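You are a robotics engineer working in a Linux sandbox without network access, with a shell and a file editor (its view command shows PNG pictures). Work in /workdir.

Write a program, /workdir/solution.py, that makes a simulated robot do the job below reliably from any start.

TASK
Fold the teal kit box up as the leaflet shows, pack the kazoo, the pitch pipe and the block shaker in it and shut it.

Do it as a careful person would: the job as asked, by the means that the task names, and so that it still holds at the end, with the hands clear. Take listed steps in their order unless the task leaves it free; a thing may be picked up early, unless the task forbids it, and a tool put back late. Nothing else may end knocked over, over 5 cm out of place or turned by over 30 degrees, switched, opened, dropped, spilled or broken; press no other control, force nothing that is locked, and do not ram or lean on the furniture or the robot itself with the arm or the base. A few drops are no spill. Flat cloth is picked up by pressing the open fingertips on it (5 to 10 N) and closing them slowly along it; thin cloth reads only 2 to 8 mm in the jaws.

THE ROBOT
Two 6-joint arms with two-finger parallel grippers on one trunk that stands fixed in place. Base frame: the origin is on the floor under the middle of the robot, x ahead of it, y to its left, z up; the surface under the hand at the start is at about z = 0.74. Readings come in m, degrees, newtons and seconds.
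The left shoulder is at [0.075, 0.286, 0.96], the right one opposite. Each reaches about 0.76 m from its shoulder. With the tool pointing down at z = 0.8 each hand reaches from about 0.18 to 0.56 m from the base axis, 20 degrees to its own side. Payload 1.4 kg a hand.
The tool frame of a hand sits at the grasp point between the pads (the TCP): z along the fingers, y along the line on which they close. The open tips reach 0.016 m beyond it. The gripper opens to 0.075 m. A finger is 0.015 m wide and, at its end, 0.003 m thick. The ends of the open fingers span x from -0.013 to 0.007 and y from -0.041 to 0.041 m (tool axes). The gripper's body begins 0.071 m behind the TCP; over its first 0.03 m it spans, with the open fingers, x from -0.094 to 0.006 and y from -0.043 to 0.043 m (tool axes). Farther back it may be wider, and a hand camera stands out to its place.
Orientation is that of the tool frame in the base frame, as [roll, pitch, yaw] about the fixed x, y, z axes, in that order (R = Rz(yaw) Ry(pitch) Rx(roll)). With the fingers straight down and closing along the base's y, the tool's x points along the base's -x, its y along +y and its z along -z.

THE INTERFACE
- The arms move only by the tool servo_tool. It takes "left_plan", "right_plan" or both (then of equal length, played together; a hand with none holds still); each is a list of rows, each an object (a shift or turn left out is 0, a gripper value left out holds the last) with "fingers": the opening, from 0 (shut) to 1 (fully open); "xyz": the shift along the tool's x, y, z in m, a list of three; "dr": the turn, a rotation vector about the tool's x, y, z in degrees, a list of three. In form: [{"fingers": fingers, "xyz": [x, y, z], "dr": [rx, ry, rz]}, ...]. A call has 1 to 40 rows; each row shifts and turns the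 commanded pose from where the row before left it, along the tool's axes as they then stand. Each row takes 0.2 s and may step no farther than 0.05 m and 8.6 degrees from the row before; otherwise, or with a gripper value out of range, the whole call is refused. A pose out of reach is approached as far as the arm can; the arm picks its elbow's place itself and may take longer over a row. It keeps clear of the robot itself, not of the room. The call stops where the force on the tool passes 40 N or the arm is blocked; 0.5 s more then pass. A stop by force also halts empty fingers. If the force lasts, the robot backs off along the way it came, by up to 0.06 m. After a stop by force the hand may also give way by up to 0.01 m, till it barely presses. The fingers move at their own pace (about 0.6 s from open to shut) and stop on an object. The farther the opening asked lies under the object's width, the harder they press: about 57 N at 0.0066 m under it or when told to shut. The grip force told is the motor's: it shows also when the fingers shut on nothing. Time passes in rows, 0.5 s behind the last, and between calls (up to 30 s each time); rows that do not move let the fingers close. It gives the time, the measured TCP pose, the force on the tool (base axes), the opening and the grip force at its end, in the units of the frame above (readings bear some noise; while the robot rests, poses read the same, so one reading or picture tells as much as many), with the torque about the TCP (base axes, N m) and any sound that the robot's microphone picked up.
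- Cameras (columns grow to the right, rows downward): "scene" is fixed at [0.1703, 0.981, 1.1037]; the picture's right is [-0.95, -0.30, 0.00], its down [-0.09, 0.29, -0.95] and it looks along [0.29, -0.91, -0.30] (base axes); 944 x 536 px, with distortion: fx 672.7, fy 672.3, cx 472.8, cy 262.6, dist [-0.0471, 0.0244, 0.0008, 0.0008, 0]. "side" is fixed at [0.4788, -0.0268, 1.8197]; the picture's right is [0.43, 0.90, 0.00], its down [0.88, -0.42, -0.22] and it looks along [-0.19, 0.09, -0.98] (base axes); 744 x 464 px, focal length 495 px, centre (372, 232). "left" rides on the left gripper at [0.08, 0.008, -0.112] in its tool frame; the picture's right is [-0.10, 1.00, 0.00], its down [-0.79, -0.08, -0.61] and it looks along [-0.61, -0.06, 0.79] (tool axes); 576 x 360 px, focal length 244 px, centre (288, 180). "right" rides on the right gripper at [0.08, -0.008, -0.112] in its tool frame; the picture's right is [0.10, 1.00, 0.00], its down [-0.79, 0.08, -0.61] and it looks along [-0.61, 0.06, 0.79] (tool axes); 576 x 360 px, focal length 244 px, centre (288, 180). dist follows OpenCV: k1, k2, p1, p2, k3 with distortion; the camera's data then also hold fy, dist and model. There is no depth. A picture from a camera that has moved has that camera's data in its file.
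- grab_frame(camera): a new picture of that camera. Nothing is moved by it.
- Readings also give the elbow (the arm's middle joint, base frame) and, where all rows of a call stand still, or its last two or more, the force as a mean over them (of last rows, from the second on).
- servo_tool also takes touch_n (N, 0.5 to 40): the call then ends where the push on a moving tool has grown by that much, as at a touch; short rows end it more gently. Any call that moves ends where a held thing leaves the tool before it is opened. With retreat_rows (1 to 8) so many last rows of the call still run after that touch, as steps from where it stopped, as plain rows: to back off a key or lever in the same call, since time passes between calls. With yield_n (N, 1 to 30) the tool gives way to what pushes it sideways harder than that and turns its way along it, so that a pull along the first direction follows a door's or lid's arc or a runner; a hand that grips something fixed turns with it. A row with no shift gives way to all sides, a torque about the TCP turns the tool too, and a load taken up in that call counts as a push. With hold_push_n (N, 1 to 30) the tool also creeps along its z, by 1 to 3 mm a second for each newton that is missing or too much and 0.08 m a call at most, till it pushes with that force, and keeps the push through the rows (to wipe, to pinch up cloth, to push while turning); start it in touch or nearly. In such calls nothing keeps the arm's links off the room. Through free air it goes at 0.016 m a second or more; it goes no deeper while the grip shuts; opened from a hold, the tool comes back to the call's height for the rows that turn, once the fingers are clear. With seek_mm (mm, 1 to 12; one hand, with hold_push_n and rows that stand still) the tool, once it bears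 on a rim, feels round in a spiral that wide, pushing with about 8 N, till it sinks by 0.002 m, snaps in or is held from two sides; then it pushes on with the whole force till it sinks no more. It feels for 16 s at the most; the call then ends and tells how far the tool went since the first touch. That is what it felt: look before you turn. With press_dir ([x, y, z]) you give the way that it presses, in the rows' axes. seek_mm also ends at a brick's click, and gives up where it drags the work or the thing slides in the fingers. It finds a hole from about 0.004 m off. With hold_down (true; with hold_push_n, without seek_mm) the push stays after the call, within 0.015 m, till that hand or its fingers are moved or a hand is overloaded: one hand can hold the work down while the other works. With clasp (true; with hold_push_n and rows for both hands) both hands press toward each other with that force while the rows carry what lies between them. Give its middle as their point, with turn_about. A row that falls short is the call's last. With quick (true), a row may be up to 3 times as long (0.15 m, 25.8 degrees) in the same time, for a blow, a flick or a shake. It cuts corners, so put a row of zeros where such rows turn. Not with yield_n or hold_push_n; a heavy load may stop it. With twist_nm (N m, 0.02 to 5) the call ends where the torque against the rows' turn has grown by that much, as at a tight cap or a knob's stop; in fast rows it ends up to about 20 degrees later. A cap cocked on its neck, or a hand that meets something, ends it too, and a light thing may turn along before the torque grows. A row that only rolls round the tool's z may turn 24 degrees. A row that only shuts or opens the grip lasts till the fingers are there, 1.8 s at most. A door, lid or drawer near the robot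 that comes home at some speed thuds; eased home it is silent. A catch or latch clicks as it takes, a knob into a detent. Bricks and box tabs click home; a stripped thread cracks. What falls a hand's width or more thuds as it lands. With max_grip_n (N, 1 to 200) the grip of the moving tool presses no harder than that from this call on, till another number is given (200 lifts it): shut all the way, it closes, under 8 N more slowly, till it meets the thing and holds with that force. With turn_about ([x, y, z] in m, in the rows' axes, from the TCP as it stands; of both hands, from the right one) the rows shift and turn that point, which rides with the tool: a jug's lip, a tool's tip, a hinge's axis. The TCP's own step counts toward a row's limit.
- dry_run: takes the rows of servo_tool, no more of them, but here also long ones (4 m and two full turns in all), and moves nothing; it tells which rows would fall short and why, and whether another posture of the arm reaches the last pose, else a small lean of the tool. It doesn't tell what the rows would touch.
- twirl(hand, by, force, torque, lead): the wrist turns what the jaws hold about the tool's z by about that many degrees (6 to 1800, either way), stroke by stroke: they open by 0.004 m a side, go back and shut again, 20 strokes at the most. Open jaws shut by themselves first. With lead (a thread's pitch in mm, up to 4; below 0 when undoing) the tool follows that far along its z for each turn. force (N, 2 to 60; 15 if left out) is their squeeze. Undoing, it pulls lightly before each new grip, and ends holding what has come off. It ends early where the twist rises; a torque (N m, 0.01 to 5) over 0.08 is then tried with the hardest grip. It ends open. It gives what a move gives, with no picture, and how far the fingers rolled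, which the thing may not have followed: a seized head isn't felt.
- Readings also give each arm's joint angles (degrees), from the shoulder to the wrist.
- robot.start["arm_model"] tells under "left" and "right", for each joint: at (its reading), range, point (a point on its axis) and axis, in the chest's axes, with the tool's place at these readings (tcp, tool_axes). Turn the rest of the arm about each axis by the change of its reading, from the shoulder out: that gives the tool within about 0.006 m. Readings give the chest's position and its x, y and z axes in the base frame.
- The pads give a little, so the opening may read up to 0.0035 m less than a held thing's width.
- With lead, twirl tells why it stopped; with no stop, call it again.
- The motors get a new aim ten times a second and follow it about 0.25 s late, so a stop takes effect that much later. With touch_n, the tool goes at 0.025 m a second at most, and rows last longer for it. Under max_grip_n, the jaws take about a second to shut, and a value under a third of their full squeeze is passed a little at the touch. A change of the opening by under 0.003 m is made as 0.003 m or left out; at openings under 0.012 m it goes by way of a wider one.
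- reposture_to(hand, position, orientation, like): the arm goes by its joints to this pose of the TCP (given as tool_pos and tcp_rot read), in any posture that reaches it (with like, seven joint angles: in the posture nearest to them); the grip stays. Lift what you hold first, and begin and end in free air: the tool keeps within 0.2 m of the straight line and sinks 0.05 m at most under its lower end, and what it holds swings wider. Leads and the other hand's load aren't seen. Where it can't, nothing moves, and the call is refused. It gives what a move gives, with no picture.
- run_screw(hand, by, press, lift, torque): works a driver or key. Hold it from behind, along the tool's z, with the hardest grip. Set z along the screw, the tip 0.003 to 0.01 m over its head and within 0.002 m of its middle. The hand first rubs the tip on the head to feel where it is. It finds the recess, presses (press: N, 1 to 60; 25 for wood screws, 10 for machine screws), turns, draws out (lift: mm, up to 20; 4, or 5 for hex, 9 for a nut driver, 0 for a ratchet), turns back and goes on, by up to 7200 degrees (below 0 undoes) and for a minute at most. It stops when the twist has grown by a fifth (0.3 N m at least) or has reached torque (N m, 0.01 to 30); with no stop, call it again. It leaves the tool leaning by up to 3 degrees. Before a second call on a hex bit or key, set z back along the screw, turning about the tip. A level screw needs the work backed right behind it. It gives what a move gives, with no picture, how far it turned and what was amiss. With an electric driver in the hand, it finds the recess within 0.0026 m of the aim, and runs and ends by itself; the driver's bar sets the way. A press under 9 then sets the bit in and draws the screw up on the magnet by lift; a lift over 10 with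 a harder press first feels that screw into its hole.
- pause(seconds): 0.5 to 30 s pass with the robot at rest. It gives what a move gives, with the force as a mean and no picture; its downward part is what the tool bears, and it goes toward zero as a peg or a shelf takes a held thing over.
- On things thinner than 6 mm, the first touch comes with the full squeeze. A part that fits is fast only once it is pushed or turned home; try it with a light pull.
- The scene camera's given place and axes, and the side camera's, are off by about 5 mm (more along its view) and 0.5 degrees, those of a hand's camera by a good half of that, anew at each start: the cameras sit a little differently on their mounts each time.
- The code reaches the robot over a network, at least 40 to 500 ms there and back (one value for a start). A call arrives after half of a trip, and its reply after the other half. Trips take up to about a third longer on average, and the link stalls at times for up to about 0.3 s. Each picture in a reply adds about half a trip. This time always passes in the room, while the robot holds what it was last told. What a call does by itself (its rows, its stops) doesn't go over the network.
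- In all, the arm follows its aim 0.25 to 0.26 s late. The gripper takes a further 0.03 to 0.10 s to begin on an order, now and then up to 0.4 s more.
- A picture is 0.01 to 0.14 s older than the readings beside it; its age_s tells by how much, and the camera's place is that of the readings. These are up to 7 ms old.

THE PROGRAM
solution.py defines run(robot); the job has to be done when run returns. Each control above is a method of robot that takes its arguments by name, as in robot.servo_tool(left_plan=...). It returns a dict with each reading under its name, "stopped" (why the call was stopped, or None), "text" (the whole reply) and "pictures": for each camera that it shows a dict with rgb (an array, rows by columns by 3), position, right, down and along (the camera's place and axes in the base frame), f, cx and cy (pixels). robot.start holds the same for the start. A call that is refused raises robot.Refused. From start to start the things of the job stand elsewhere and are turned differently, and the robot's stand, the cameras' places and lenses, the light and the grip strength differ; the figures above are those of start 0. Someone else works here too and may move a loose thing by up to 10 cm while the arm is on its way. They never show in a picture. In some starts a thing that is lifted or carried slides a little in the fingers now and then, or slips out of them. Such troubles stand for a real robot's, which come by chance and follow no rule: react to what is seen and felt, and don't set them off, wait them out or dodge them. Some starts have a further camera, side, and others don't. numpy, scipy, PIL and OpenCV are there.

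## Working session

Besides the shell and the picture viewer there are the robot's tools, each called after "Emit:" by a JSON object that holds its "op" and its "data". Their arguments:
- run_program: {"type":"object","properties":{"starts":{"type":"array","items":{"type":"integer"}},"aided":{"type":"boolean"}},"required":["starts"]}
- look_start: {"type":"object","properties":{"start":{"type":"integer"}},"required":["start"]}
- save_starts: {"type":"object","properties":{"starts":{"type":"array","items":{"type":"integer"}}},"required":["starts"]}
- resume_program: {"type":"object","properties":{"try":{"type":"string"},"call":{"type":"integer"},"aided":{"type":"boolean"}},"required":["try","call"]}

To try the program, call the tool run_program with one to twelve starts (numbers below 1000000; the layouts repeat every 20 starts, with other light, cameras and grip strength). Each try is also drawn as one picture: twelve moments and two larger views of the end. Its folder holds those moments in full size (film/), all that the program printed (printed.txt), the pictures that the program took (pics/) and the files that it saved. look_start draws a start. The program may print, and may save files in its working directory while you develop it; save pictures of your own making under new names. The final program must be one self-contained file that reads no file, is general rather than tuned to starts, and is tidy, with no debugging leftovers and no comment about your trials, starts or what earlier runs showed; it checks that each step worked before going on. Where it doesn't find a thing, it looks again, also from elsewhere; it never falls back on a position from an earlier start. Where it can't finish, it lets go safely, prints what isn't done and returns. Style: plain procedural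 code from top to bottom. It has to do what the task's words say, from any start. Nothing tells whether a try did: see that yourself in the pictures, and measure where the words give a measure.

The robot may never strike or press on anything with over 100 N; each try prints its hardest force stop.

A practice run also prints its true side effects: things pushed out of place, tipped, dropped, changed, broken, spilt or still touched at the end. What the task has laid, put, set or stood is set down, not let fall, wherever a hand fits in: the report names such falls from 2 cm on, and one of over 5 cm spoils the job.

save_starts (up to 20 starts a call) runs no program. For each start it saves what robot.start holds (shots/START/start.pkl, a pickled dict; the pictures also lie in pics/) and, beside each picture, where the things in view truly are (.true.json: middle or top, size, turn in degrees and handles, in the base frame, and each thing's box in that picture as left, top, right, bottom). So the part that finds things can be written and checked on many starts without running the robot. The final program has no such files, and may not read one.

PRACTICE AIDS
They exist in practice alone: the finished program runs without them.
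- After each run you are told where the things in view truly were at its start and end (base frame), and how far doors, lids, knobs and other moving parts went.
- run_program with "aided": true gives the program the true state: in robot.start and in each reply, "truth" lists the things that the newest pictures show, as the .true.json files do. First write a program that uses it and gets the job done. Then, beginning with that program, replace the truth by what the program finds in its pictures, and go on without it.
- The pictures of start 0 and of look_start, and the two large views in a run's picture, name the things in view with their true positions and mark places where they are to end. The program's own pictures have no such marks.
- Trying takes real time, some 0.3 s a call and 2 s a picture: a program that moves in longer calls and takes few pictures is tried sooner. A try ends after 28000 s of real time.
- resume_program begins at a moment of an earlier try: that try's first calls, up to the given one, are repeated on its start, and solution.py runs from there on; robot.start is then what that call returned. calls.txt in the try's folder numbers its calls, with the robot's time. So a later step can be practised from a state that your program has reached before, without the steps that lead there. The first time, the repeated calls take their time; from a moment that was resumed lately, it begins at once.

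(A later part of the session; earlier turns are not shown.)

```bash
cd /workdir && wc -l src/*.py && cat src/a_core.py
```

```text
  385 src/a_core.py
  336 src/b_vis.py
  148 src/c_find.py
  399 src/d_fold.py
  233 src/e_pack.py
   71 src/f_main.py
  125 src/z_dev.py
 1697 total
import re
from itertools import product

import cv2
import numpy as np
from scipy.ndimage import map_coordinates
from scipy.spatial.transform import Rotation

HANDS = ('left', 'right')
MM = 0.001
TABLE_Z = 0.74
JOINTS = [0, 1, 3, 4, 5, 6]                               # the six real joints among the seven readings
FRICTION_LAG = np.array([0.25, 0.8, 0.35, 0.25, 0.4, 0.35])  # degrees by which a moving joint trails its aim
STIFFNESS = np.array([70, 68, 70, 16, 10, 10.0])          # N m per radian by which a joint is held off its aim
SAG = np.array([0, 0.05, 0.1, 0.25, 0.03, 0])             # degrees of unread give per N m of weight
TIP = np.array([0, 0, 0.018])                             # fingertip in the tool frame
ROOT = np.array([-0.087, 0, -0.057])                      # corner of the fingers' broad roots
HAND_CORNERS = [np.array(corner) * MM for corner in product((-94, 100), (-50, 50), (-90, -200))]  # from the fingertips
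UP = np.array([0, 0, 1.0])
NO_PUSH = np.zeros(3)
WORK_X, FRONT_Y, LID_Y = 365, 100, 40                     # mm: where the box is slid to fold its front, and then its lid

# What the program knows. est holds, per hand, six joint offsets (degrees) and the camera's
# shift (mm) and turn (degrees) on its mount, and then the box's x, y (mm) and yaw (degrees).
S = {}
CAL = {'left': slice(0, 12), 'right': slice(12, 24)}
BOX = slice(24, 27)


class Failed(Exception):
    """A step could not be done."""


class Slipped(Failed):
    """A move ended because the fingers lost touch with what was between them."""


# ---------------------------------------------------------------- geometry

def turn(v):
    """Rotation matrix of a rotation vector given in degrees."""
    return cv2.Rodrigues(np.radians(np.asarray(v, float)))[0]


def turn_of(R):
    """Rotation vector, in degrees, of a rotation matrix."""
    return Rotation.from_matrix(R).as_rotvec(degrees=True)


def unit(v):
    v = np.asarray(v, float)
    return v / np.linalg.norm(v)


def aim(yaw, lean=(0, 0)):
    """Tool orientation: fingers down, camera looking towards yaw, then turned about x and y by lean."""
    return turn([lean[0], lean[1], 0]) @ turn([0, 0, yaw]) @ np.diag([-1.0, 1, -1])


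def box_frame(est=None):
    """Origin (middle of the box's floor, on the table) and axes of the box; its +y points to the lid."""
    x, y, yaw = (S['est'] if est is None else est)[BOX]
    return np.array([x * MM, y * MM, TABLE_Z]), turn([0, 0, yaw])


def at(xyz, R, fingers=None, push=(0, 0, 0)):
    """A waypoint from the fingertips' place (mm), orientation, opening (mm) and push (N) in the box's frame."""
    origin, axes = box_frame()
    return origin + axes @ np.asarray(xyz, float) * MM, axes @ R, fingers, axes @ push


# ---------------------------------------------------------------- arms

def load_arm(start, hand):
    model = start['arm_model'][hand]
    chest, axes = np.array(start['chest position']), np.array(start['chest axes']).T
    return {'at': np.array(model['at'])[JOINTS], 'range': np.array(model['range'])[JOINTS],
            'point': np.array(model['point'])[JOINTS] @ axes.T + chest,
            'axis': np.array([axes @ unit(model['axis'][j]) for j in JOINTS]),
            'tcp': axes @ model['tcp'] + chest,
            'R': Rotation.from_matrix(axes @ np.array(model['tool_axes']).T).as_matrix()}


def forward(hand, q):
    """TCP position and orientation, and the joints' points and axes, at the joint angles q."""
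    arm = S['arm'][hand]
    R, t, points, axes = np.eye(3), np.zeros(3), [], []
    for point, axis, angle in zip(arm['point'], arm['axis'], q - arm['at']):
        points.append(R @ point + t)
        axes.append(R @ axis)
        Q = turn(axis * angle)
        t, R = R @ (point - Q @ point) + t, R @ Q
    return R @ arm['tcp'] + t, R @ arm['R'], np.array(points), np.array(axes)


def inverse(hand, p, R, q, limits=None):
    """Joint angles near q for a TCP pose, and by how much (m) they miss it."""
    limits = S['arm'][hand]['range'] + [-2, 2] if limits is None else limits
    q = np.array(q, float)
    for _ in range(40):
        here, axes_here, points, axes = forward(hand, q)
        miss = np.r_[p - here, 0.1 * np.radians(turn_of(R @ axes_here.T))]
        if np.linalg.norm(miss) < 2e-5:
            break
        J = np.r_[np.cross(axes, here - points).T, 0.1 * axes.T]
        step = np.degrees(np.linalg.solve(J.T @ J + 1e-5 * np.eye(6), J.T @ miss))
        q = np.clip(q + step * min(1, 15 / (abs(step).max() + 1e-9)), limits[:, 0], limits[:, 1])
    return q, np.linalg.norm(miss)


def offsets(hand, q, est=None):
    """True joint angles less the read ones: a fixed part and the give under the arm's weight."""
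    p, R, points, axes = forward(hand, q)
    weights = [((points[1] + points[2]) / 2, 13, 2), ((points[2] + points[3]) / 2, 10, 3),
               (points[4], 5, 4), (p + R @ [-0.044, 0, -0.12], 10, 6)]
    torque = np.zeros(6)
    for where, newtons, joints in weights:
        arms = where - points[:joints]
        torque[:joints] += newtons * (arms[:, 0] * axes[:joints, 1] - arms[:, 1] * axes[:joints, 0])
    return (S['est'] if est is None else est)[CAL[hand]][:6] + SAG * torque


def read_pose(hand):
    reply = S['reply']
    return (np.array(reply[hand + '_tool_pos']),
            Rotation.from_euler('xyz', reply[hand + '_tcp_rot'], degrees=True).as_matrix())


def read_joints(hand):
    return inverse(hand, *read_pose(hand), np.array(S['reply'][hand + '_joint angles'])[JOINTS])[0]


def tip_pose(hand):
    """Where the fingertips truly are, in the base frame."""
    q = read_joints(hand)
    p, R = forward(hand, q + offsets(hand, q))[:2]
    return p + R @ TIP, R


def tip_in_box(hand):
    origin, axes = box_frame()
    return (tip_pose(hand)[0] - origin) @ axes / MM


def gap_of(hand):
    return S['reply'][hand + '_finger_gap'] / MM


def joints_for(hand, p, R, q):
    """The joint readings at which the fingertips truly have this pose."""
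    shift = offsets(hand, q)
    true, miss = inverse(hand, p - R @ TIP, R, q + shift, S['arm'][hand]['range'] + shift[:, None] + [1.5, -1.5])
    return true - offsets(hand, true), miss


def take_up(hand):
    """Start counting the hand's commands from where it stands."""
    q = read_joints(hand)
    S['hand'][hand] = {'command': read_pose(hand), 'goal': tip_pose(hand), 'push': NO_PUSH, 'q': q,
                       'lead': np.zeros(6), 'travels': 0}


def resync(hand, gain):
    """In free air, take this share of the joints' error for an error in where the command lies; tell it as joint angles."""
    state = S['hand'][hand]
    aimed = state['q'] + FRICTION_LAG * state['lead'] + gain * (read_joints(hand) - state['q'])
    state['command'] = forward(hand, aimed)[:2]
    return aimed


def begin(robot):
    S.update(robot=robot, reply=robot.start, hand={}, est=np.zeros(27), angles={}, landing={}, clicks=0, items={},
             mounted=[], arm={hand: load_arm(robot.start, hand) for hand in HANDS}, bearing=dict.fromkeys(HANDS, TIP),
             **{'taken from': None})
    spread = [1.0, 1.5, 1.8, 2.2, 2.2, 3.5, 3, 3, 3, 0.3, 0.3, 0.3]
    S['cov'] = np.diag(np.square(spread + spread + [30, 30, 8.0]))
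    for hand in HANDS:
        take_up(hand)


def row_to(hand, q, fingers):
    """The row that takes the hand's command to the joint angles q."""
    state = S['hand'][hand]
    p0, R0 = state['command']
    p, R = forward(hand, q)[:2]
    row = {'xyz': (R0.T @ (p - p0)).tolist(), 'dr': turn_of(R0.T @ R).tolist()}
    if fingers is not None:
        row['fingers'] = float(np.clip(fingers / 75, 0, 1))
    state['command'] = p, R
    return row


def step_to(hand, q, fingers, push):
    """The row to the joint angles q, with each joint aimed ahead by what friction and the push hold it back."""
    state = S['hand'][hand]
    p, R, points, axes = forward(hand, q + offsets(hand, q))
    give = np.degrees(np.cross(axes, p + R @ S['bearing'][hand] - points) @ push / STIFFNESS)
    state['lead'] = np.clip(state['lead'] + (q - state['q']) / 0.2, -1, 1)
    state.update(q=q, goal=(p + R @ TIP, R), push=push)
    return row_to(hand, q + FRICTION_LAG * state['lead'] + give, fingers)


def solve(hand, poses):
    """Joint angles and openings along these fingertip poses."""
    q, path = S['hand'][hand]['q'], []
    for p, R, fingers, push in poses:
        q, miss = joints_for(hand, p, R, q)
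        if miss > 0.004:
            raise Failed(f'the {hand} hand cannot reach {p.round(3).tolist()}')
        path.append((q, fingers, push))
    return path


def play(paths, grip=None):
    """Send joint paths of equal length, 40 rows to a call."""
    for first in range(0, len(next(iter(paths.values()))), 40):
        send({hand: [step_to(hand, *row) for row in path[first:first + 40]] for hand, path in paths.items()}, grip)


def travel(hand, *waypoints):
    """Go through free air by the joints."""
    q0, path = S['hand'][hand]['q'], []
    for q, fingers, push in solve(hand, waypoints):
        n = int(np.ceil(max(np.linalg.norm((q - q0) * [1.2, 1.2, 1, 0, 0, 0]) / 3.5, abs(q - q0).sum() / 8, abs(q - q0).max() / 5.5, 0.1)))
        path += [(q0 + (q - q0) * i / n, fingers, push) for i in range(1, n + 1)]
        q0 = q
    play({hand: path})
    S['hand'][hand]['travels'] += 1
    resync(hand, max(0.2, 1 / S['hand'][hand]['travels']))


def move(step=30, angle=6, rest=0, grip=None, **paths):
    """Move one hand or both together through waypoints (position, orientation, opening in mm or None)."""
    legs = max(len(path) for path in paths.values())
    last = {hand: (*S['hand'][hand]['goal'], S['hand'][hand]['push']) for hand in paths}
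    poses = {hand: [] for hand in paths}
    for k in range(legs):
        ends = {hand: path[min(k, len(path) - 1)] for hand, path in paths.items()}
        turns = {hand: turn_of(last[hand][1].T @ ends[hand][1]) for hand in paths}
        n = int(np.ceil(max(max(np.linalg.norm(ends[hand][0] - last[hand][0]) / MM / step,
                                np.linalg.norm(turns[hand]) / angle,
                                np.linalg.norm(ends[hand][3] - last[hand][2]) / 3, 0.1) for hand in paths)))
        for hand, (p, R, fingers, push) in ends.items():
            p0, R0, push0 = last[hand]
            poses[hand] += [(p0 + (p - p0) * s, R0 @ turn(turns[hand] * s), fingers, push0 + (push - push0) * s)
                            for s in np.arange(1, n + 1) / n]
            last[hand] = p, R, push
    play({hand: solve(hand, poses[hand] + poses[hand][-1:] * rest) for hand in paths}, grip)


def insist(hand, waypoints, **how):
    """Move through waypoints, and go on where the fingers only lose touch for a moment with the springy card."""
    for waypoint in waypoints:
        for _ in range(4):
            try:
                move(**how, **{hand: [waypoint]})
                break
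            except Slipped:
                pass


def listen(reply):
    """Keep a call's readings, and count the clicks that it heard."""
    S['reply'] = reply
    S['clicks'] += sum(line.count('click') for line in reply['text'].splitlines() if 'heard' in line)
    return reply


def send(rows, grip=None):
    """Make one call. A stop also takes the push off a hand that holds the box, so that is put on again."""
    limit = {} if grip is None else {'max_grip_n': grip}
    try:
        reply = listen(S['robot'].servo_tool(**{hand + '_plan': plan for hand, plan in rows.items()}, **limit))
        stop, trouble = reply['stopped'], 'out of reach' in reply['text'] and 'out of reach'
    except S['robot'].Refused as why:
        stop, trouble = None, why
    if stop or trouble:
        pushes = {hand: S['hand'][hand]['push'] for hand in HANDS if stop and hand not in rows and holds(hand)}
        for hand in HANDS if stop else rows:
            take_up(hand)
        for hand, push in pushes.items():
            move(**{hand: [(*S['hand'][hand]['goal'], None, push)]})
        raise (Slipped if stop and 'left the tool' in stop else Failed)(f'a move was cut short ({stop or trouble})')


def wait(seconds):
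    listen(S['robot'].pause(seconds=seconds))


def settle(hand):
    """In free air, trim the command till the fingertips stand as near their goal as the sticking joints allow."""
    state = S['hand'][hand]
    for _ in range(3):
        if np.linalg.norm(tip_pose(hand)[0] - state['goal'][0]) < 2.5 * MM:
            break
        error, aimed = state['q'] - read_joints(hand), resync(hand, 0.6)
        state['lead'] = np.where(abs(error) > 0.35, np.sign(error), state['lead'])
        change = state['q'] + FRICTION_LAG * state['lead'] - aimed
        send({hand: [row_to(hand, aimed + share * change, None) for share in (0.3, 0.6, 0.85, 1)]})


def close_on(hand, newtons):
    """Shut the fingers with this force, and tell the opening (mm) at which they stop."""
    for _ in range(3):
        before = gap_of(hand)
        try:
            send({hand: [{'fingers': 0}]}, newtons)
        except Slipped:
            continue
        if abs(gap_of(hand) - before) < 0.5:
            break
    return gap_of(hand)


def outward(hand, p):
    """The level direction from the arm's base to a place."""
    return unit([*(p - S['arm'][hand]['point'][0])[:2], 0])


def clears_trunk(hand, p, R):
    """Whether the hand keeps clear of the robot's own body in this pose; near it, the robot is asked."""
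    if min((p + R @ corner)[0] for corner in HAND_CORNERS) > 0.24:
        return True
    state = S['hand'][hand]
    command, q = state['command'], joints_for(hand, p - [0.01, 0, 0.004], R, state['q'])[0]
    rows = [row_to(hand, state['q'] + (q - state['q']) * i / 9, 75) for i in range(1, 10)]
    state['command'] = command
    return not re.search(r'short: row [\d, ]*9', S['robot'].dry_run(**{hand + '_plan': rows})['text'])


def reaches(hand, p, R):
    """Whether the arm takes this pose with room to spare, neither stretched nor cramped."""
    wrist = p - 0.2 * R[:, 2] - S['arm'][hand]['point'][0]
    return (np.linalg.norm(wrist[:2]) > 0.22
            and joints_for(hand, p + 0.012 * outward(hand, p), R, S['hand'][hand]['q'])[1] < 0.0005
            and clears_trunk(hand, p, R))


def leant(hand, places, R):
    """The orientation R, leant to or from the arm's base as little as lets it reach all these places."""
    across = np.cross(outward(hand, np.mean(places, 0)), UP)
    for lean in sorted(range(-44, 70, 4), key=abs):
        if all(reaches(hand, p, turn(across * lean) @ R) for p in places):
            return turn(across * lean) @ R
    raise Failed(f'the {hand} hand cannot reach {places[0].round(3).tolist()}')


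def tipped(hand, waypoints):
    """The least turn, about the line on which the fingers close, that brings these waypoints within reach."""
    for degrees in (0, -5, 5, -10, 10, -15, 15, -20, 20, -25, -30):
        if all(reaches(hand, p, R @ turn([0, degrees, 0])) for p, R, *_ in waypoints):
            return turn([0, degrees, 0])
    raise Failed(f'the {hand} hand cannot reach {waypoints[0][0].round(3).tolist()}')


def lift(hand, height=75, fingers=None):
    """Take the push off and go straight up till the fingertips are at least this high."""
    p, R = S['hand'][hand]['goal']
    above = np.r_[p[:2], max(p[2], TABLE_Z + height * MM)]
    insist(hand, [(p, R, fingers, NO_PUSH)], grip=200, rest=0 if fingers is None else 2)
    S['bearing'][hand] = TIP
    insist(hand, [(above, leant(hand, [above], R), fingers, NO_PUSH)], step=15)


def park(hand):
    """Take a hand up and out to its own side."""
    side = 1 if hand == 'left' else -1
    p = S['hand'][hand]['goal'][0]
    if p[2] < TABLE_Z + 0.07:
        lift(hand, 90)
    travel(hand, (np.array([0.3, side * 0.42, 0.99]), aim(side * 15), 0, NO_PUSH))


def holds(hand):
    return S['hand'][hand]['push'][2] < -5


def hold_down(hand, xyz, R, newtons=13):
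    """Press the shut fingertips on a spot of the box, and leave them there."""
    places = [at(np.add(xyz, (0, 0, z)), R)[0] for z in (75, 10, 0)]
    R = leant(hand, places, at(xyz, R)[1])
    travel(hand, (places[0], R, 0, NO_PUSH))
    move(step=15, **{hand: [(places[1], R, 0, NO_PUSH)]})
    settle(hand)
    move(step=3, **{hand: [(places[2], R, 0, -push * UP) for push in (0, 1.5, 3, 3, 4.5, newtons)]})
```

```bash
cd /workdir && cat src/d_fold.py
```

```text
# ---------------------------------------------------------------- folding

FOLD_X = -48         # mm along the front wall at which the right hand folds the inner wall over
ROLL = 34            # degrees by which the hand rolls about its inner fingertip in a pinch
# Flaps that the left hand raises from the table: its yaw, and the middle of the flap's free edge.
FLAPS = {'far side': (-90, (126.6, 0)), 'near side': (-90, (-126.6, 0)), 'inner wall': (0, (-15, -180.8)),
         'far wing': (-90, (113.5, 226)), 'near wing': (-90, (-113.5, 226)), 'lid flap': (0, (0, 331.2))}
# Ears: the hand that sweeps them round, and its yaw.
EARS = {'near front ear': ('right', -45), 'far front ear': ('right', -60),
        'near back ear': ('left', 50), 'far back ear': ('left', 65)}


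def slide_once(goal, spots):
    """Press a fingertip of each hand on its spot of the card, and slide the box towards goal (x, y, yaw)."""
    first = S['est'][BOX].copy()

    def tip(hand, share, height=0):
        origin, axes = box_frame(np.r_[np.zeros(24), first + share * (goal - first)])
        return origin + axes @ [*spots[hand], 1 + height] * MM

    leans = {hand: leant(hand, [tip(hand, share, height) for share in (0, 1) for height in (0, 75)], R)
             for hand, R in (('left', aim(0, (-12, 0))), ('right', aim(20, (25, 0))))}
    for hand in HANDS:
        travel(hand, (tip(hand, 0, 75), leans[hand], 0, NO_PUSH))
    move(step=20, **{hand: [(tip(hand, 0, 12), leans[hand], 0, NO_PUSH)] for hand in HANDS})
    move(step=3, **{hand: [(tip(hand, 0), leans[hand], 0, -push * UP) for push in (0, 1.5, 3, 3, 6)] for hand in HANDS})
    landed = {hand: (tip_pose(hand)[0] - tip(hand, 0)) * [1, 1, 0] for hand in HANDS}
    ways = {hand: unit(tip(hand, 1) - tip(hand, 0)) for hand in HANDS}
    move(step=5, rest=2, **{hand: [(tip(hand, share) + landed[hand], leans[hand], 0, 3 * ways[hand] - 6 * UP)
                                   for share in np.linspace(0, 1, 5)] for hand in HANDS})
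    for _ in range(3):
        lags = {hand: (tip(hand, 1) + landed[hand] + 0.004 * ways[hand] - tip_pose(hand)[0]) * [1, 1, 0] for hand in HANDS}
        if max(lags[hand] @ ways[hand] for hand in HANDS) < 0.0025:
            break
        move(step=2, rest=1, **{hand: [(S['hand'][hand]['goal'][0] + np.clip(lags[hand], -0.008, 0.008), leans[hand], 0,
                                        S['hand'][hand]['push'])] for hand in HANDS})
    ends = {hand: np.r_[tip_pose(hand)[0][:2], tip(hand, 1)[2]] for hand in HANDS}
    move(step=12, **{hand: [(ends[hand] + height * MM * UP, leans[hand], 0, -push * UP)
                            for height, push in ((0, 6), (0, 0), (75, 0))] for hand in HANDS})
    S['est'][BOX] = first + 0.95 * (goal - first)
    box_may_have_moved(5 + 0.1 * np.linalg.norm((goal - first)[:2]), 3)


def slide_box(goal, left, right):
    """Slide the box till it stands near goal (x, y, yaw), with the hands on the card's middle line at these y."""
    for slack in (1, 1, 1.3, 1.6, 2, 2):
        look_over_box()
        if (abs(goal - S['est'][BOX]) < slack * np.array([7, 18, 3.5])).all():
            return
        x = np.clip(330 - min(goal[0], S['est'][BOX][0]), -20, 45)
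        slide_once(np.array(goal, float), {'left': (max(x, 10), left), 'right': (x, right)})
        park('right')
    raise Failed('the box does not slide to where it can be folded')


def pinch(name, inside, top):
    """One stroke that pins the card with one fingertip, so far inside a crease, and bends the flap towards top degrees.

    The outer pad takes the flap's edge and the hand rolls about the inner fingertip. Each stroke leaves the flap
    steeper; once its edge slides up the pad, closing the fingers lays it over. The card sets while it is held.
    """
    hand, (yaw, middle) = 'left', FLAPS[name]
    axis = np.array([*PANELS[name][2], 0.0])
    inward = np.cross(axis, UP)
    depth = (np.array([*PANELS[name][1], 0]) - [*middle, 0]) @ inward
    hinge = np.array([*middle, 2.0]) + depth * inward
    edge = on_panel(name, (*middle, 0))
    outside, high = max(0, (hinge - edge) @ inward), edge[2]
    inside = min(inside if high > 6 else 26, 67 - outside)
    wide = min(75, inside + outside + 9 + high / 5)
    cos = np.cos(np.radians(ROLL))
    R = aim(yaw) @ tipped(hand, [at(hinge + (inside - wide / 2) * inward + z * UP, aim(yaw)) for z in (0, 70)])

    def pose(roll, gap, order, push=20, z=0, side=0):
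        Q = turn(axis * roll)
        pin = hinge + (inside + S['landing'].get(name, 0)) * inward + (z + 7 * abs(R[2, 0])) * UP
        return at(pin - Q @ inward * gap / 2, Q @ R, order, side * inward - push * UP)

    def go(*poses, **how):
        move(**how, **{hand: poses})

    def pinned():
        closing = box_frame()[1].T @ tip_pose(hand)[1][:, 1]
        return (tip_in_box(hand) - hinge) @ inward + abs(closing @ inward) * gap_of(hand) / 2

    def gap_at(degrees):
        if degrees < 90 + ROLL:
            return (pinned() - 2.5) * cos + depth * np.cos(np.radians(degrees - ROLL))
        slope = np.radians(176 - degrees)
        return ((pinned() - 2.5) * np.sin(slope) - CARD / 2 * np.cos(slope)) / np.sin(slope + np.radians(ROLL))

    go(pose(-2, wide, wide, 0, high + 20), pose(-2, wide, wide, 0, 7), step=15, grip=200)
    for again in (True, False):
        settle(hand)
        go(*(pose(-2, wide, wide, push, -1) for push in (0, 1.5, 3, 4.5)), pose(-2, wide, wide, 15), step=3)
        miss = inside - pinned()
        if not again or abs(miss) < 3.5:
            break
        lifted = [pose(-2, wide, wide, 0), pose(-2, wide, wide, 0, 7)]
        S['landing'][name] = np.clip(S['landing'].get(name, 0) + 0.7 * miss, -7, 7)
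        go(*lifted, pose(-2, wide, wide, 0, 7), step=3)
    steep = inside * cos + depth * np.cos(np.radians(min(top - ROLL, 60)))
    go(pose(-2, max(steep, inside + outside), steep, 16), step=2.5, grip=15 if high < 6 else 8, rest=4)
    rolls = np.r_[np.arange(-1.2, 4, 0.8), np.arange(4, ROLL + 0.1, 1.5)] if high < 12 else np.arange(1, ROLL + 0.1, 3)
    gaps = inside * np.cos(np.radians(rolls)) + np.sqrt(np.maximum(0, depth ** 2 - (high + inside * np.sin(np.radians(rolls))) ** 2))
    poses = [pose(roll, max(steep, gap), steep, side=2) for roll, gap in zip(rolls, gaps)]
    firm = 11 if high < 6 else 0
    if firm:
        go(*poses[:firm])
    go(*poses[firm:], grip=8, rest=3)
    if gap_of(hand) < steep + 2 and high > 10 and top > 100:
        upright = gap_at(min(top, 115))
        go(pose(ROLL, upright, upright, side=2), step=1, rest=4)
        if gap_of(hand) < upright + 3 and top > 115 and pinned() > inside - 7:
            go(pose(ROLL, gap_at(top), None, side=2), step=2)
            send({hand: [{'fingers': gap_at(top) / 75}] + [{}] * 6}, 13)
        wait(6)
    wait(7)
    go(*(pose(ROLL, gap, gap, 12) for gap in np.linspace(gap_of(hand), wide, 6)[1:]),
       pose(ROLL, wide, wide, 0), pose(ROLL, wide, wide, 0, 15), pose(0, wide, wide, 0, 70), step=8, grip=200)
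    box_may_have_moved(*((4, 1) if holds('right') else (12, 3)))


def raise_flap(name, inside, top, enough):
    """Pinch a flap till it stays at this angle by itself."""
    (yaw, (x, y)), first = FLAPS[name], S['est'][BOX].copy()
    view = (0.6 * x, y) if yaw else (x, y - 55 * np.sign(y))
    for _ in range(10):
        look('left', at((*view, 80), aim(yaw)), name)
        if angle(name) >= enough:
            return
        if (abs(S['est'][BOX] - first) > [25, 40, 9]).any():
            raise Failed('the box has slid from its place')
        try:
            pinch(name, inside, top)
        except Slipped:
            lift('left', 70, 75)
            box_may_have_moved(8, 3)
    raise Failed(f'the {name} does not stay up')


def sweep_ear(name, past):
    """Sweep an ear round with the shut fingers, well past its place, and keep it there till it sets."""
    hand, yaw = EARS[name]
    across, along = np.sign(np.mean(PANELS[name][3], 0))
    radius = np.ptp(np.array(PANELS[name][3])[:, 1]) - 19

    def spot(degrees, clear=0, above=0):
        point = (across * (81.5 + 18), PANELS[name][1][1] + along * radius, -8 - clear)
        return at(on_panel(name, point, {**S['angles'], name: degrees}) + above * UP, aim(yaw))[0]

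    start = min(angle(name), 75)
    R = leant(hand, [spot(start, 22, 50), spot(90), spot(140)], at((0, 0, 0), aim(yaw))[1])
    travel(hand, (spot(start, 22, 50), R, 0, NO_PUSH))
    move(step=10, **{hand: [(spot(start, 22), R, 0, NO_PUSH)]})
    move(step=6, **{hand: [(spot(degrees), R, 0, NO_PUSH) for degrees in np.linspace(start, past, 15)]})
    wait(12)
    move(step=10, **{hand: [(p, R, 0, NO_PUSH) for p in [*map(spot, (140, 125, 110, 95, 80)), spot(72, 5)]]})
    lift(hand)


def look_at_ears(names):
    """Measure a pair of ears from the middle line of the box."""
    if EARS[names[0]][0] == 'left':
        look('left', at((0, 100, 110), aim(-80, (-10, 0))), *names)
    else:
        look('right', at((0, -100, 110), aim(85, (15, 0))), *names)


def fold_ears(names, enough):
    """Sweep these ears till each stays in by itself; the other hand has to hold the box."""
    for past in (156, 162, 168):
        for name in names:
            if angle(name) < enough:
                sweep_ear(name, past)
                S['angles'][name] = 80
        look_at_ears(names)
        if min(angle(name) for name in names) >= enough:
            break
    if min(angle(name) for name in names) < enough - 12:
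        raise Failed('an ear does not stay in')


def leant_away(hand):
    """An orientation for looking at the box that keeps clear of the other hand."""
    return aim(0, (-10 if hand == 'left' else 15, 0))


def pull_front_wall():
    """Take the inner wall by its faces, pull the front wall upright by it, and keep it so till the crease sets."""
    def pose(wall, bent, gap=0, depth=30, push=(0, 0)):
        folded = {'front wall': wall, 'wall top': 0.15 * bent, 'inner wall': 0.85 * bent}
        return at(on_panel('inner wall', (-15, -180.8 + depth, 0), folded), aim(0, (90 - wall - bent, 0)), gap, (0, *push))

    wall, bent = angle('front wall'), angle('wall top', 'inner wall')
    travel('right', pose(wall, bent, 45, -25))
    move(step=10, grip=200, right=[pose(wall, bent, 45)])
    settle('right')
    if not 0.7 < close_on('right', 30) < 8:
        raise Failed('the fingers missed the inner wall')
    move(step=5, right=[pose(wall + (90 - wall) * s, bent * (1 - s), push=(5 * s, 3 - 2 * s)) for s in np.linspace(0.125, 1, 8)])
    wait(8)
    S['angles'].update({'front wall': 48, 'wall top': 15, 'inner wall': 25})
    move(step=8, right=[pose(70, 20), pose(52, 38), pose(52, 38, 45), pose(52, 38, 45), pose(52, 38, 45, -20)])


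def hold_side():
    """Take the far side by its faces with the left hand, which sets it upright, and press the box down by it."""
    def pose(gap, z=12):
        return at((77.5 + max(gap, 8) / 2, 38, z), R, gap)

    R = aim(-90, (-34, 0))
    R = R @ tipped('left', [pose(36, z) for z in (12, 80)])
    travel('left', pose(36, 80))
    move(step=15, grip=200, left=[pose(36, 48)])
    settle('left')
    move(step=8, left=[pose(gap) for gap in (36, 30, 24, 18, 13, 8)])
    if not 0.7 < close_on('left', 35) < 6:
        raise Failed("the fingers missed the box's side")
    move(left=[at((81.5, 38, 12), R, None, (0, 0, -10))])


def release_side():
    p, R = S['hand']['left']['goal']
    insist('left', [(p, R, 24, NO_PUSH), (p - 0.1 * R[:, 2] + 0.015 * UP, R, 24, NO_PUSH)], step=15, rest=2, grip=200)
    park('left')


def roll_inner_wall():
    """Push the inner wall over the ears with one fingertip, and squeeze it against the front wall.

    The two walls form a wedge between the fingertips, and the hand leans by half its angle so that they don't slip off.
    """
    def by_inner(y, z, lean, gap, push=0):
        R = aim(0, (lean, 0))
        return at(np.array([FOLD_X, y, z]) - R[:, 1] * gap / 2, R, gap, (0, 0, -push))

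    def by_outer(lean, gap, push):
        R = aim(0, (lean, 0))
        return at(np.array([FOLD_X, -88, 15]) + R[:, 1] * gap / 2, R, gap, (0, 0, -push))

    move(step=12, grip=200, right=[by_inner(-148, 112, 22, 56), by_inner(-143, 72, 26, 56)])
    move(step=5, angle=3, right=[by_inner(-115, 73, 33, 62), by_inner(-90, 81, 42, 68), by_inner(-70, 77, 46, 70)])
    insist('right', [by_inner(-58, 66, 45, 64, 2), by_inner(-54, 53, 42, 56, 4), by_inner(-53, 47, 40, 52, 6)], step=4, angle=3)
    insist('right', [by_outer(*wedge) for wedge in ((34, 42, 6), (24, 32, 6), (12, 21, 4), (0, 15, 0))],
           step=2, angle=2, rest=1, grip=25)
    if gap_of('right') > 19 or tip_in_box('right')[2] > 32:
        raise Failed('the inner wall does not fold down over the ears')


def press_tabs_home():
    """Tilt the hand along the folded wall till the fingers' roots bear on its top, and press the tabs into their slots.

    The fingertips in turn squeeze, which brings the tabs over the slots, and ease off, which lets the inner wall sink.
    """
    def pose(z, push, gap=None):
        return at((FOLD_X, -82, z), aim(0, (0, 22)), gap, (0, 0, -push))

    insist('right', [pose(18, 0)], step=2, angle=3, rest=1)
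    S['bearing']['right'] = ROOT
    insist('right', [pose(14, 3), pose(14, 8)], step=2, rest=1)
    for push in (13, 17, 20, 22, 23, 23):
        if S['clicks'] < 2:
            insist('right', [pose(14, push)], rest=1)
            close_on('right', 20)
            insist('right', [pose(14, push, 12.5)], rest=3)
    if S['clicks'] < 2:
        raise Failed("the inner wall's tabs do not click into their slots")


def slide_for_front(margin):
    """Slide the blank to where both hands work well at its front, and at least so far (mm) from the leaflet."""
    slide_box((min(WORK_X, S['room'] - margin), FRONT_Y, 0), 115, -115)


def raise_sides():
    for name, margin in (('far side', 152), ('near side', 128)):
        if angle(name) < 72:
            slide_for_front(margin)
            hold_down('right', (0, -140, 2), aim(0, (30, 0)))
            raise_flap(name, 30, 133, 72)
            park('right')


def crease_inner_wall():
    """Break the inner wall's crease in while the ears are out of the way.

    At first the fingertip pins the narrow wall top, whose own crease has to stay stiff to carry the wall over the ears.
    """
    slide_for_front(128)
    raise_flap('inner wall', 5, 75, 15)
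    raise_flap('inner wall', 24, 78, 27)


def fold_front_ears():
    look_over_box()
    hold_down('left', (0, 120, 2), aim(-10, (-15, 0)))
    fold_ears(['near front ear', 'far front ear'], 74)
    park('left')


def fold_back_ears():
    """Fold the back ears in, and set the near side up again, which sweeping its ears has pushed outwards."""
    look('right', at((0, -110, 110), leant_away('right')))
    hold_down('right', (0, -115, 2), aim(0, (20, 0)))
    fold_ears(['near back ear', 'far back ear'], 66)
    places = [at((x, 20, z), aim(0))[0] for x, z in ((-112, 85), (-112, 36), (-88, 36))]
    R = leant('left', places, at((0, 0, 0), aim(-90))[1])
    travel('left', (places[0], R, 0, NO_PUSH))
    move(step=6, left=[(places[k], R, 0, NO_PUSH) for k in (1, 2, 2, 2, 1, 0)])
    park('right')
    look('left', at((0, 40, 110), aim(-90)), 'near side', 'far side')


def slide_for_lid(margin):
    """Slide the box to where its front wall and its lid are both in good reach, so far (mm) from the leaflet."""
    slide_box((min(WORK_X - 5, S['room'] - margin), LID_Y, 0), 200, 20)


def raise_front_wall():
    """Bend the inner wall up as a handle, and pull the front wall up by it."""
    if angle('front wall') < 35:
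        if angle('inner wall') < 62:
            raise_flap('inner wall', 34, 135, 62)
        slide_for_lid(120)
        park('left')
        look('right', at((-15, -160, 100), leant_away('right')), 'inner wall')
        hold_side()
        pull_front_wall()


def lock_front_wall():
    """Roll the inner wall over the ears, and press till both tabs click into their slots."""
    if S['clicks'] < 2:
        if not holds('left'):
            look('right', at((-15, -160, 120), leant_away('right')), 'front wall', 'inner wall')
            hold_side()
        roll_inner_wall()
        if S['clicks'] < 2:
            press_tabs_home()
        lift('right', 100, 30)
        park('right')
        release_side()
    S['angles'].update({'front wall': 89.5, 'wall top': 81.5, 'inner wall': 97.5, 'near side': 89, 'far side': 89,
                        'near front ear': 90, 'far front ear': 90})


def raise_wings_and_flap():
    for name, margin, stroke, enough in (('far wing', 140, (34, 158), 86), ('near wing', 110, (34, 158), 86),
                                         ('lid flap', 110, (30, 115), 52)):
        if angle(name) < enough:
            slide_for_lid(margin)
            hold_down('right', (0, 0, 3), aim(0, (30, 0)))
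            raise_flap(name, *stroke, enough)
            park('right')


def hold_front_wall():
    hold_down('right', (0, -81, 47), aim(0, (40, 0)))


def square_back_ears():
    """With the sides locked upright, bend the back ears in till they let the back wall come up."""
    names = ['near back ear', 'far back ear']
    look_at_ears(names)
    if min(angle(name) for name in names) < 86:
        hold_front_wall()
        fold_ears(names, 86)


def raise_back_wall():
    """Take the lid by its flap and swing it upright, drawn straight with the back wall so that only their crease bends."""
    def pose(wall, gap=0, depth=9, pull=0, flap=None):
        flap = bent - wall / 2 if flap is None else flap
        way = np.array([0, np.cos(np.radians(wall)), np.sin(np.radians(wall))])
        return at(on_panel('lid flap', (0, 295.2 + depth, 0), {'back wall': wall, 'lid flap': flap}) + pull * way,
                  turn([wall + flap - 90, 0, 0]) @ aim(0, (0, -min(35, 15 + wall / 3))), gap, pull * way)

    for _ in range(3):
        look('left', at((0, 250, 150), aim(0)), 'back wall', 'lid flap')
        start, bent = max(0, angle('back wall')), max(angle('lid flap'), 60)
        if start > 28:
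            lift('right', 90)
            return
        lift('right', 75)
        hold_down('right', (0, -20, 3), aim(0, (30, 0)), 14)
        travel('left', pose(start, 50, 60))
        move(step=10, left=[pose(start, 50)])
        settle('left')
        if close_on('left', 25) < 0.7:
            raise Failed("the fingers missed the lid's flap")
        move(step=6, angle=3, left=[pose(wall, pull=min(1.5, wall / 10)) for wall in np.linspace(start + 5, 90, 10)])
        wait(12)
        move(step=8, left=[pose(wall, pull=1) for wall in (80, 70, 60, 50)] + [pose(45, flap=50)]
             + [pose(45, 45, flap=50)] * 3 + [pose(45, 45, 60, flap=50)])
        S['angles']['back wall'] = 40
    raise Failed('the back wall does not stay up')
```

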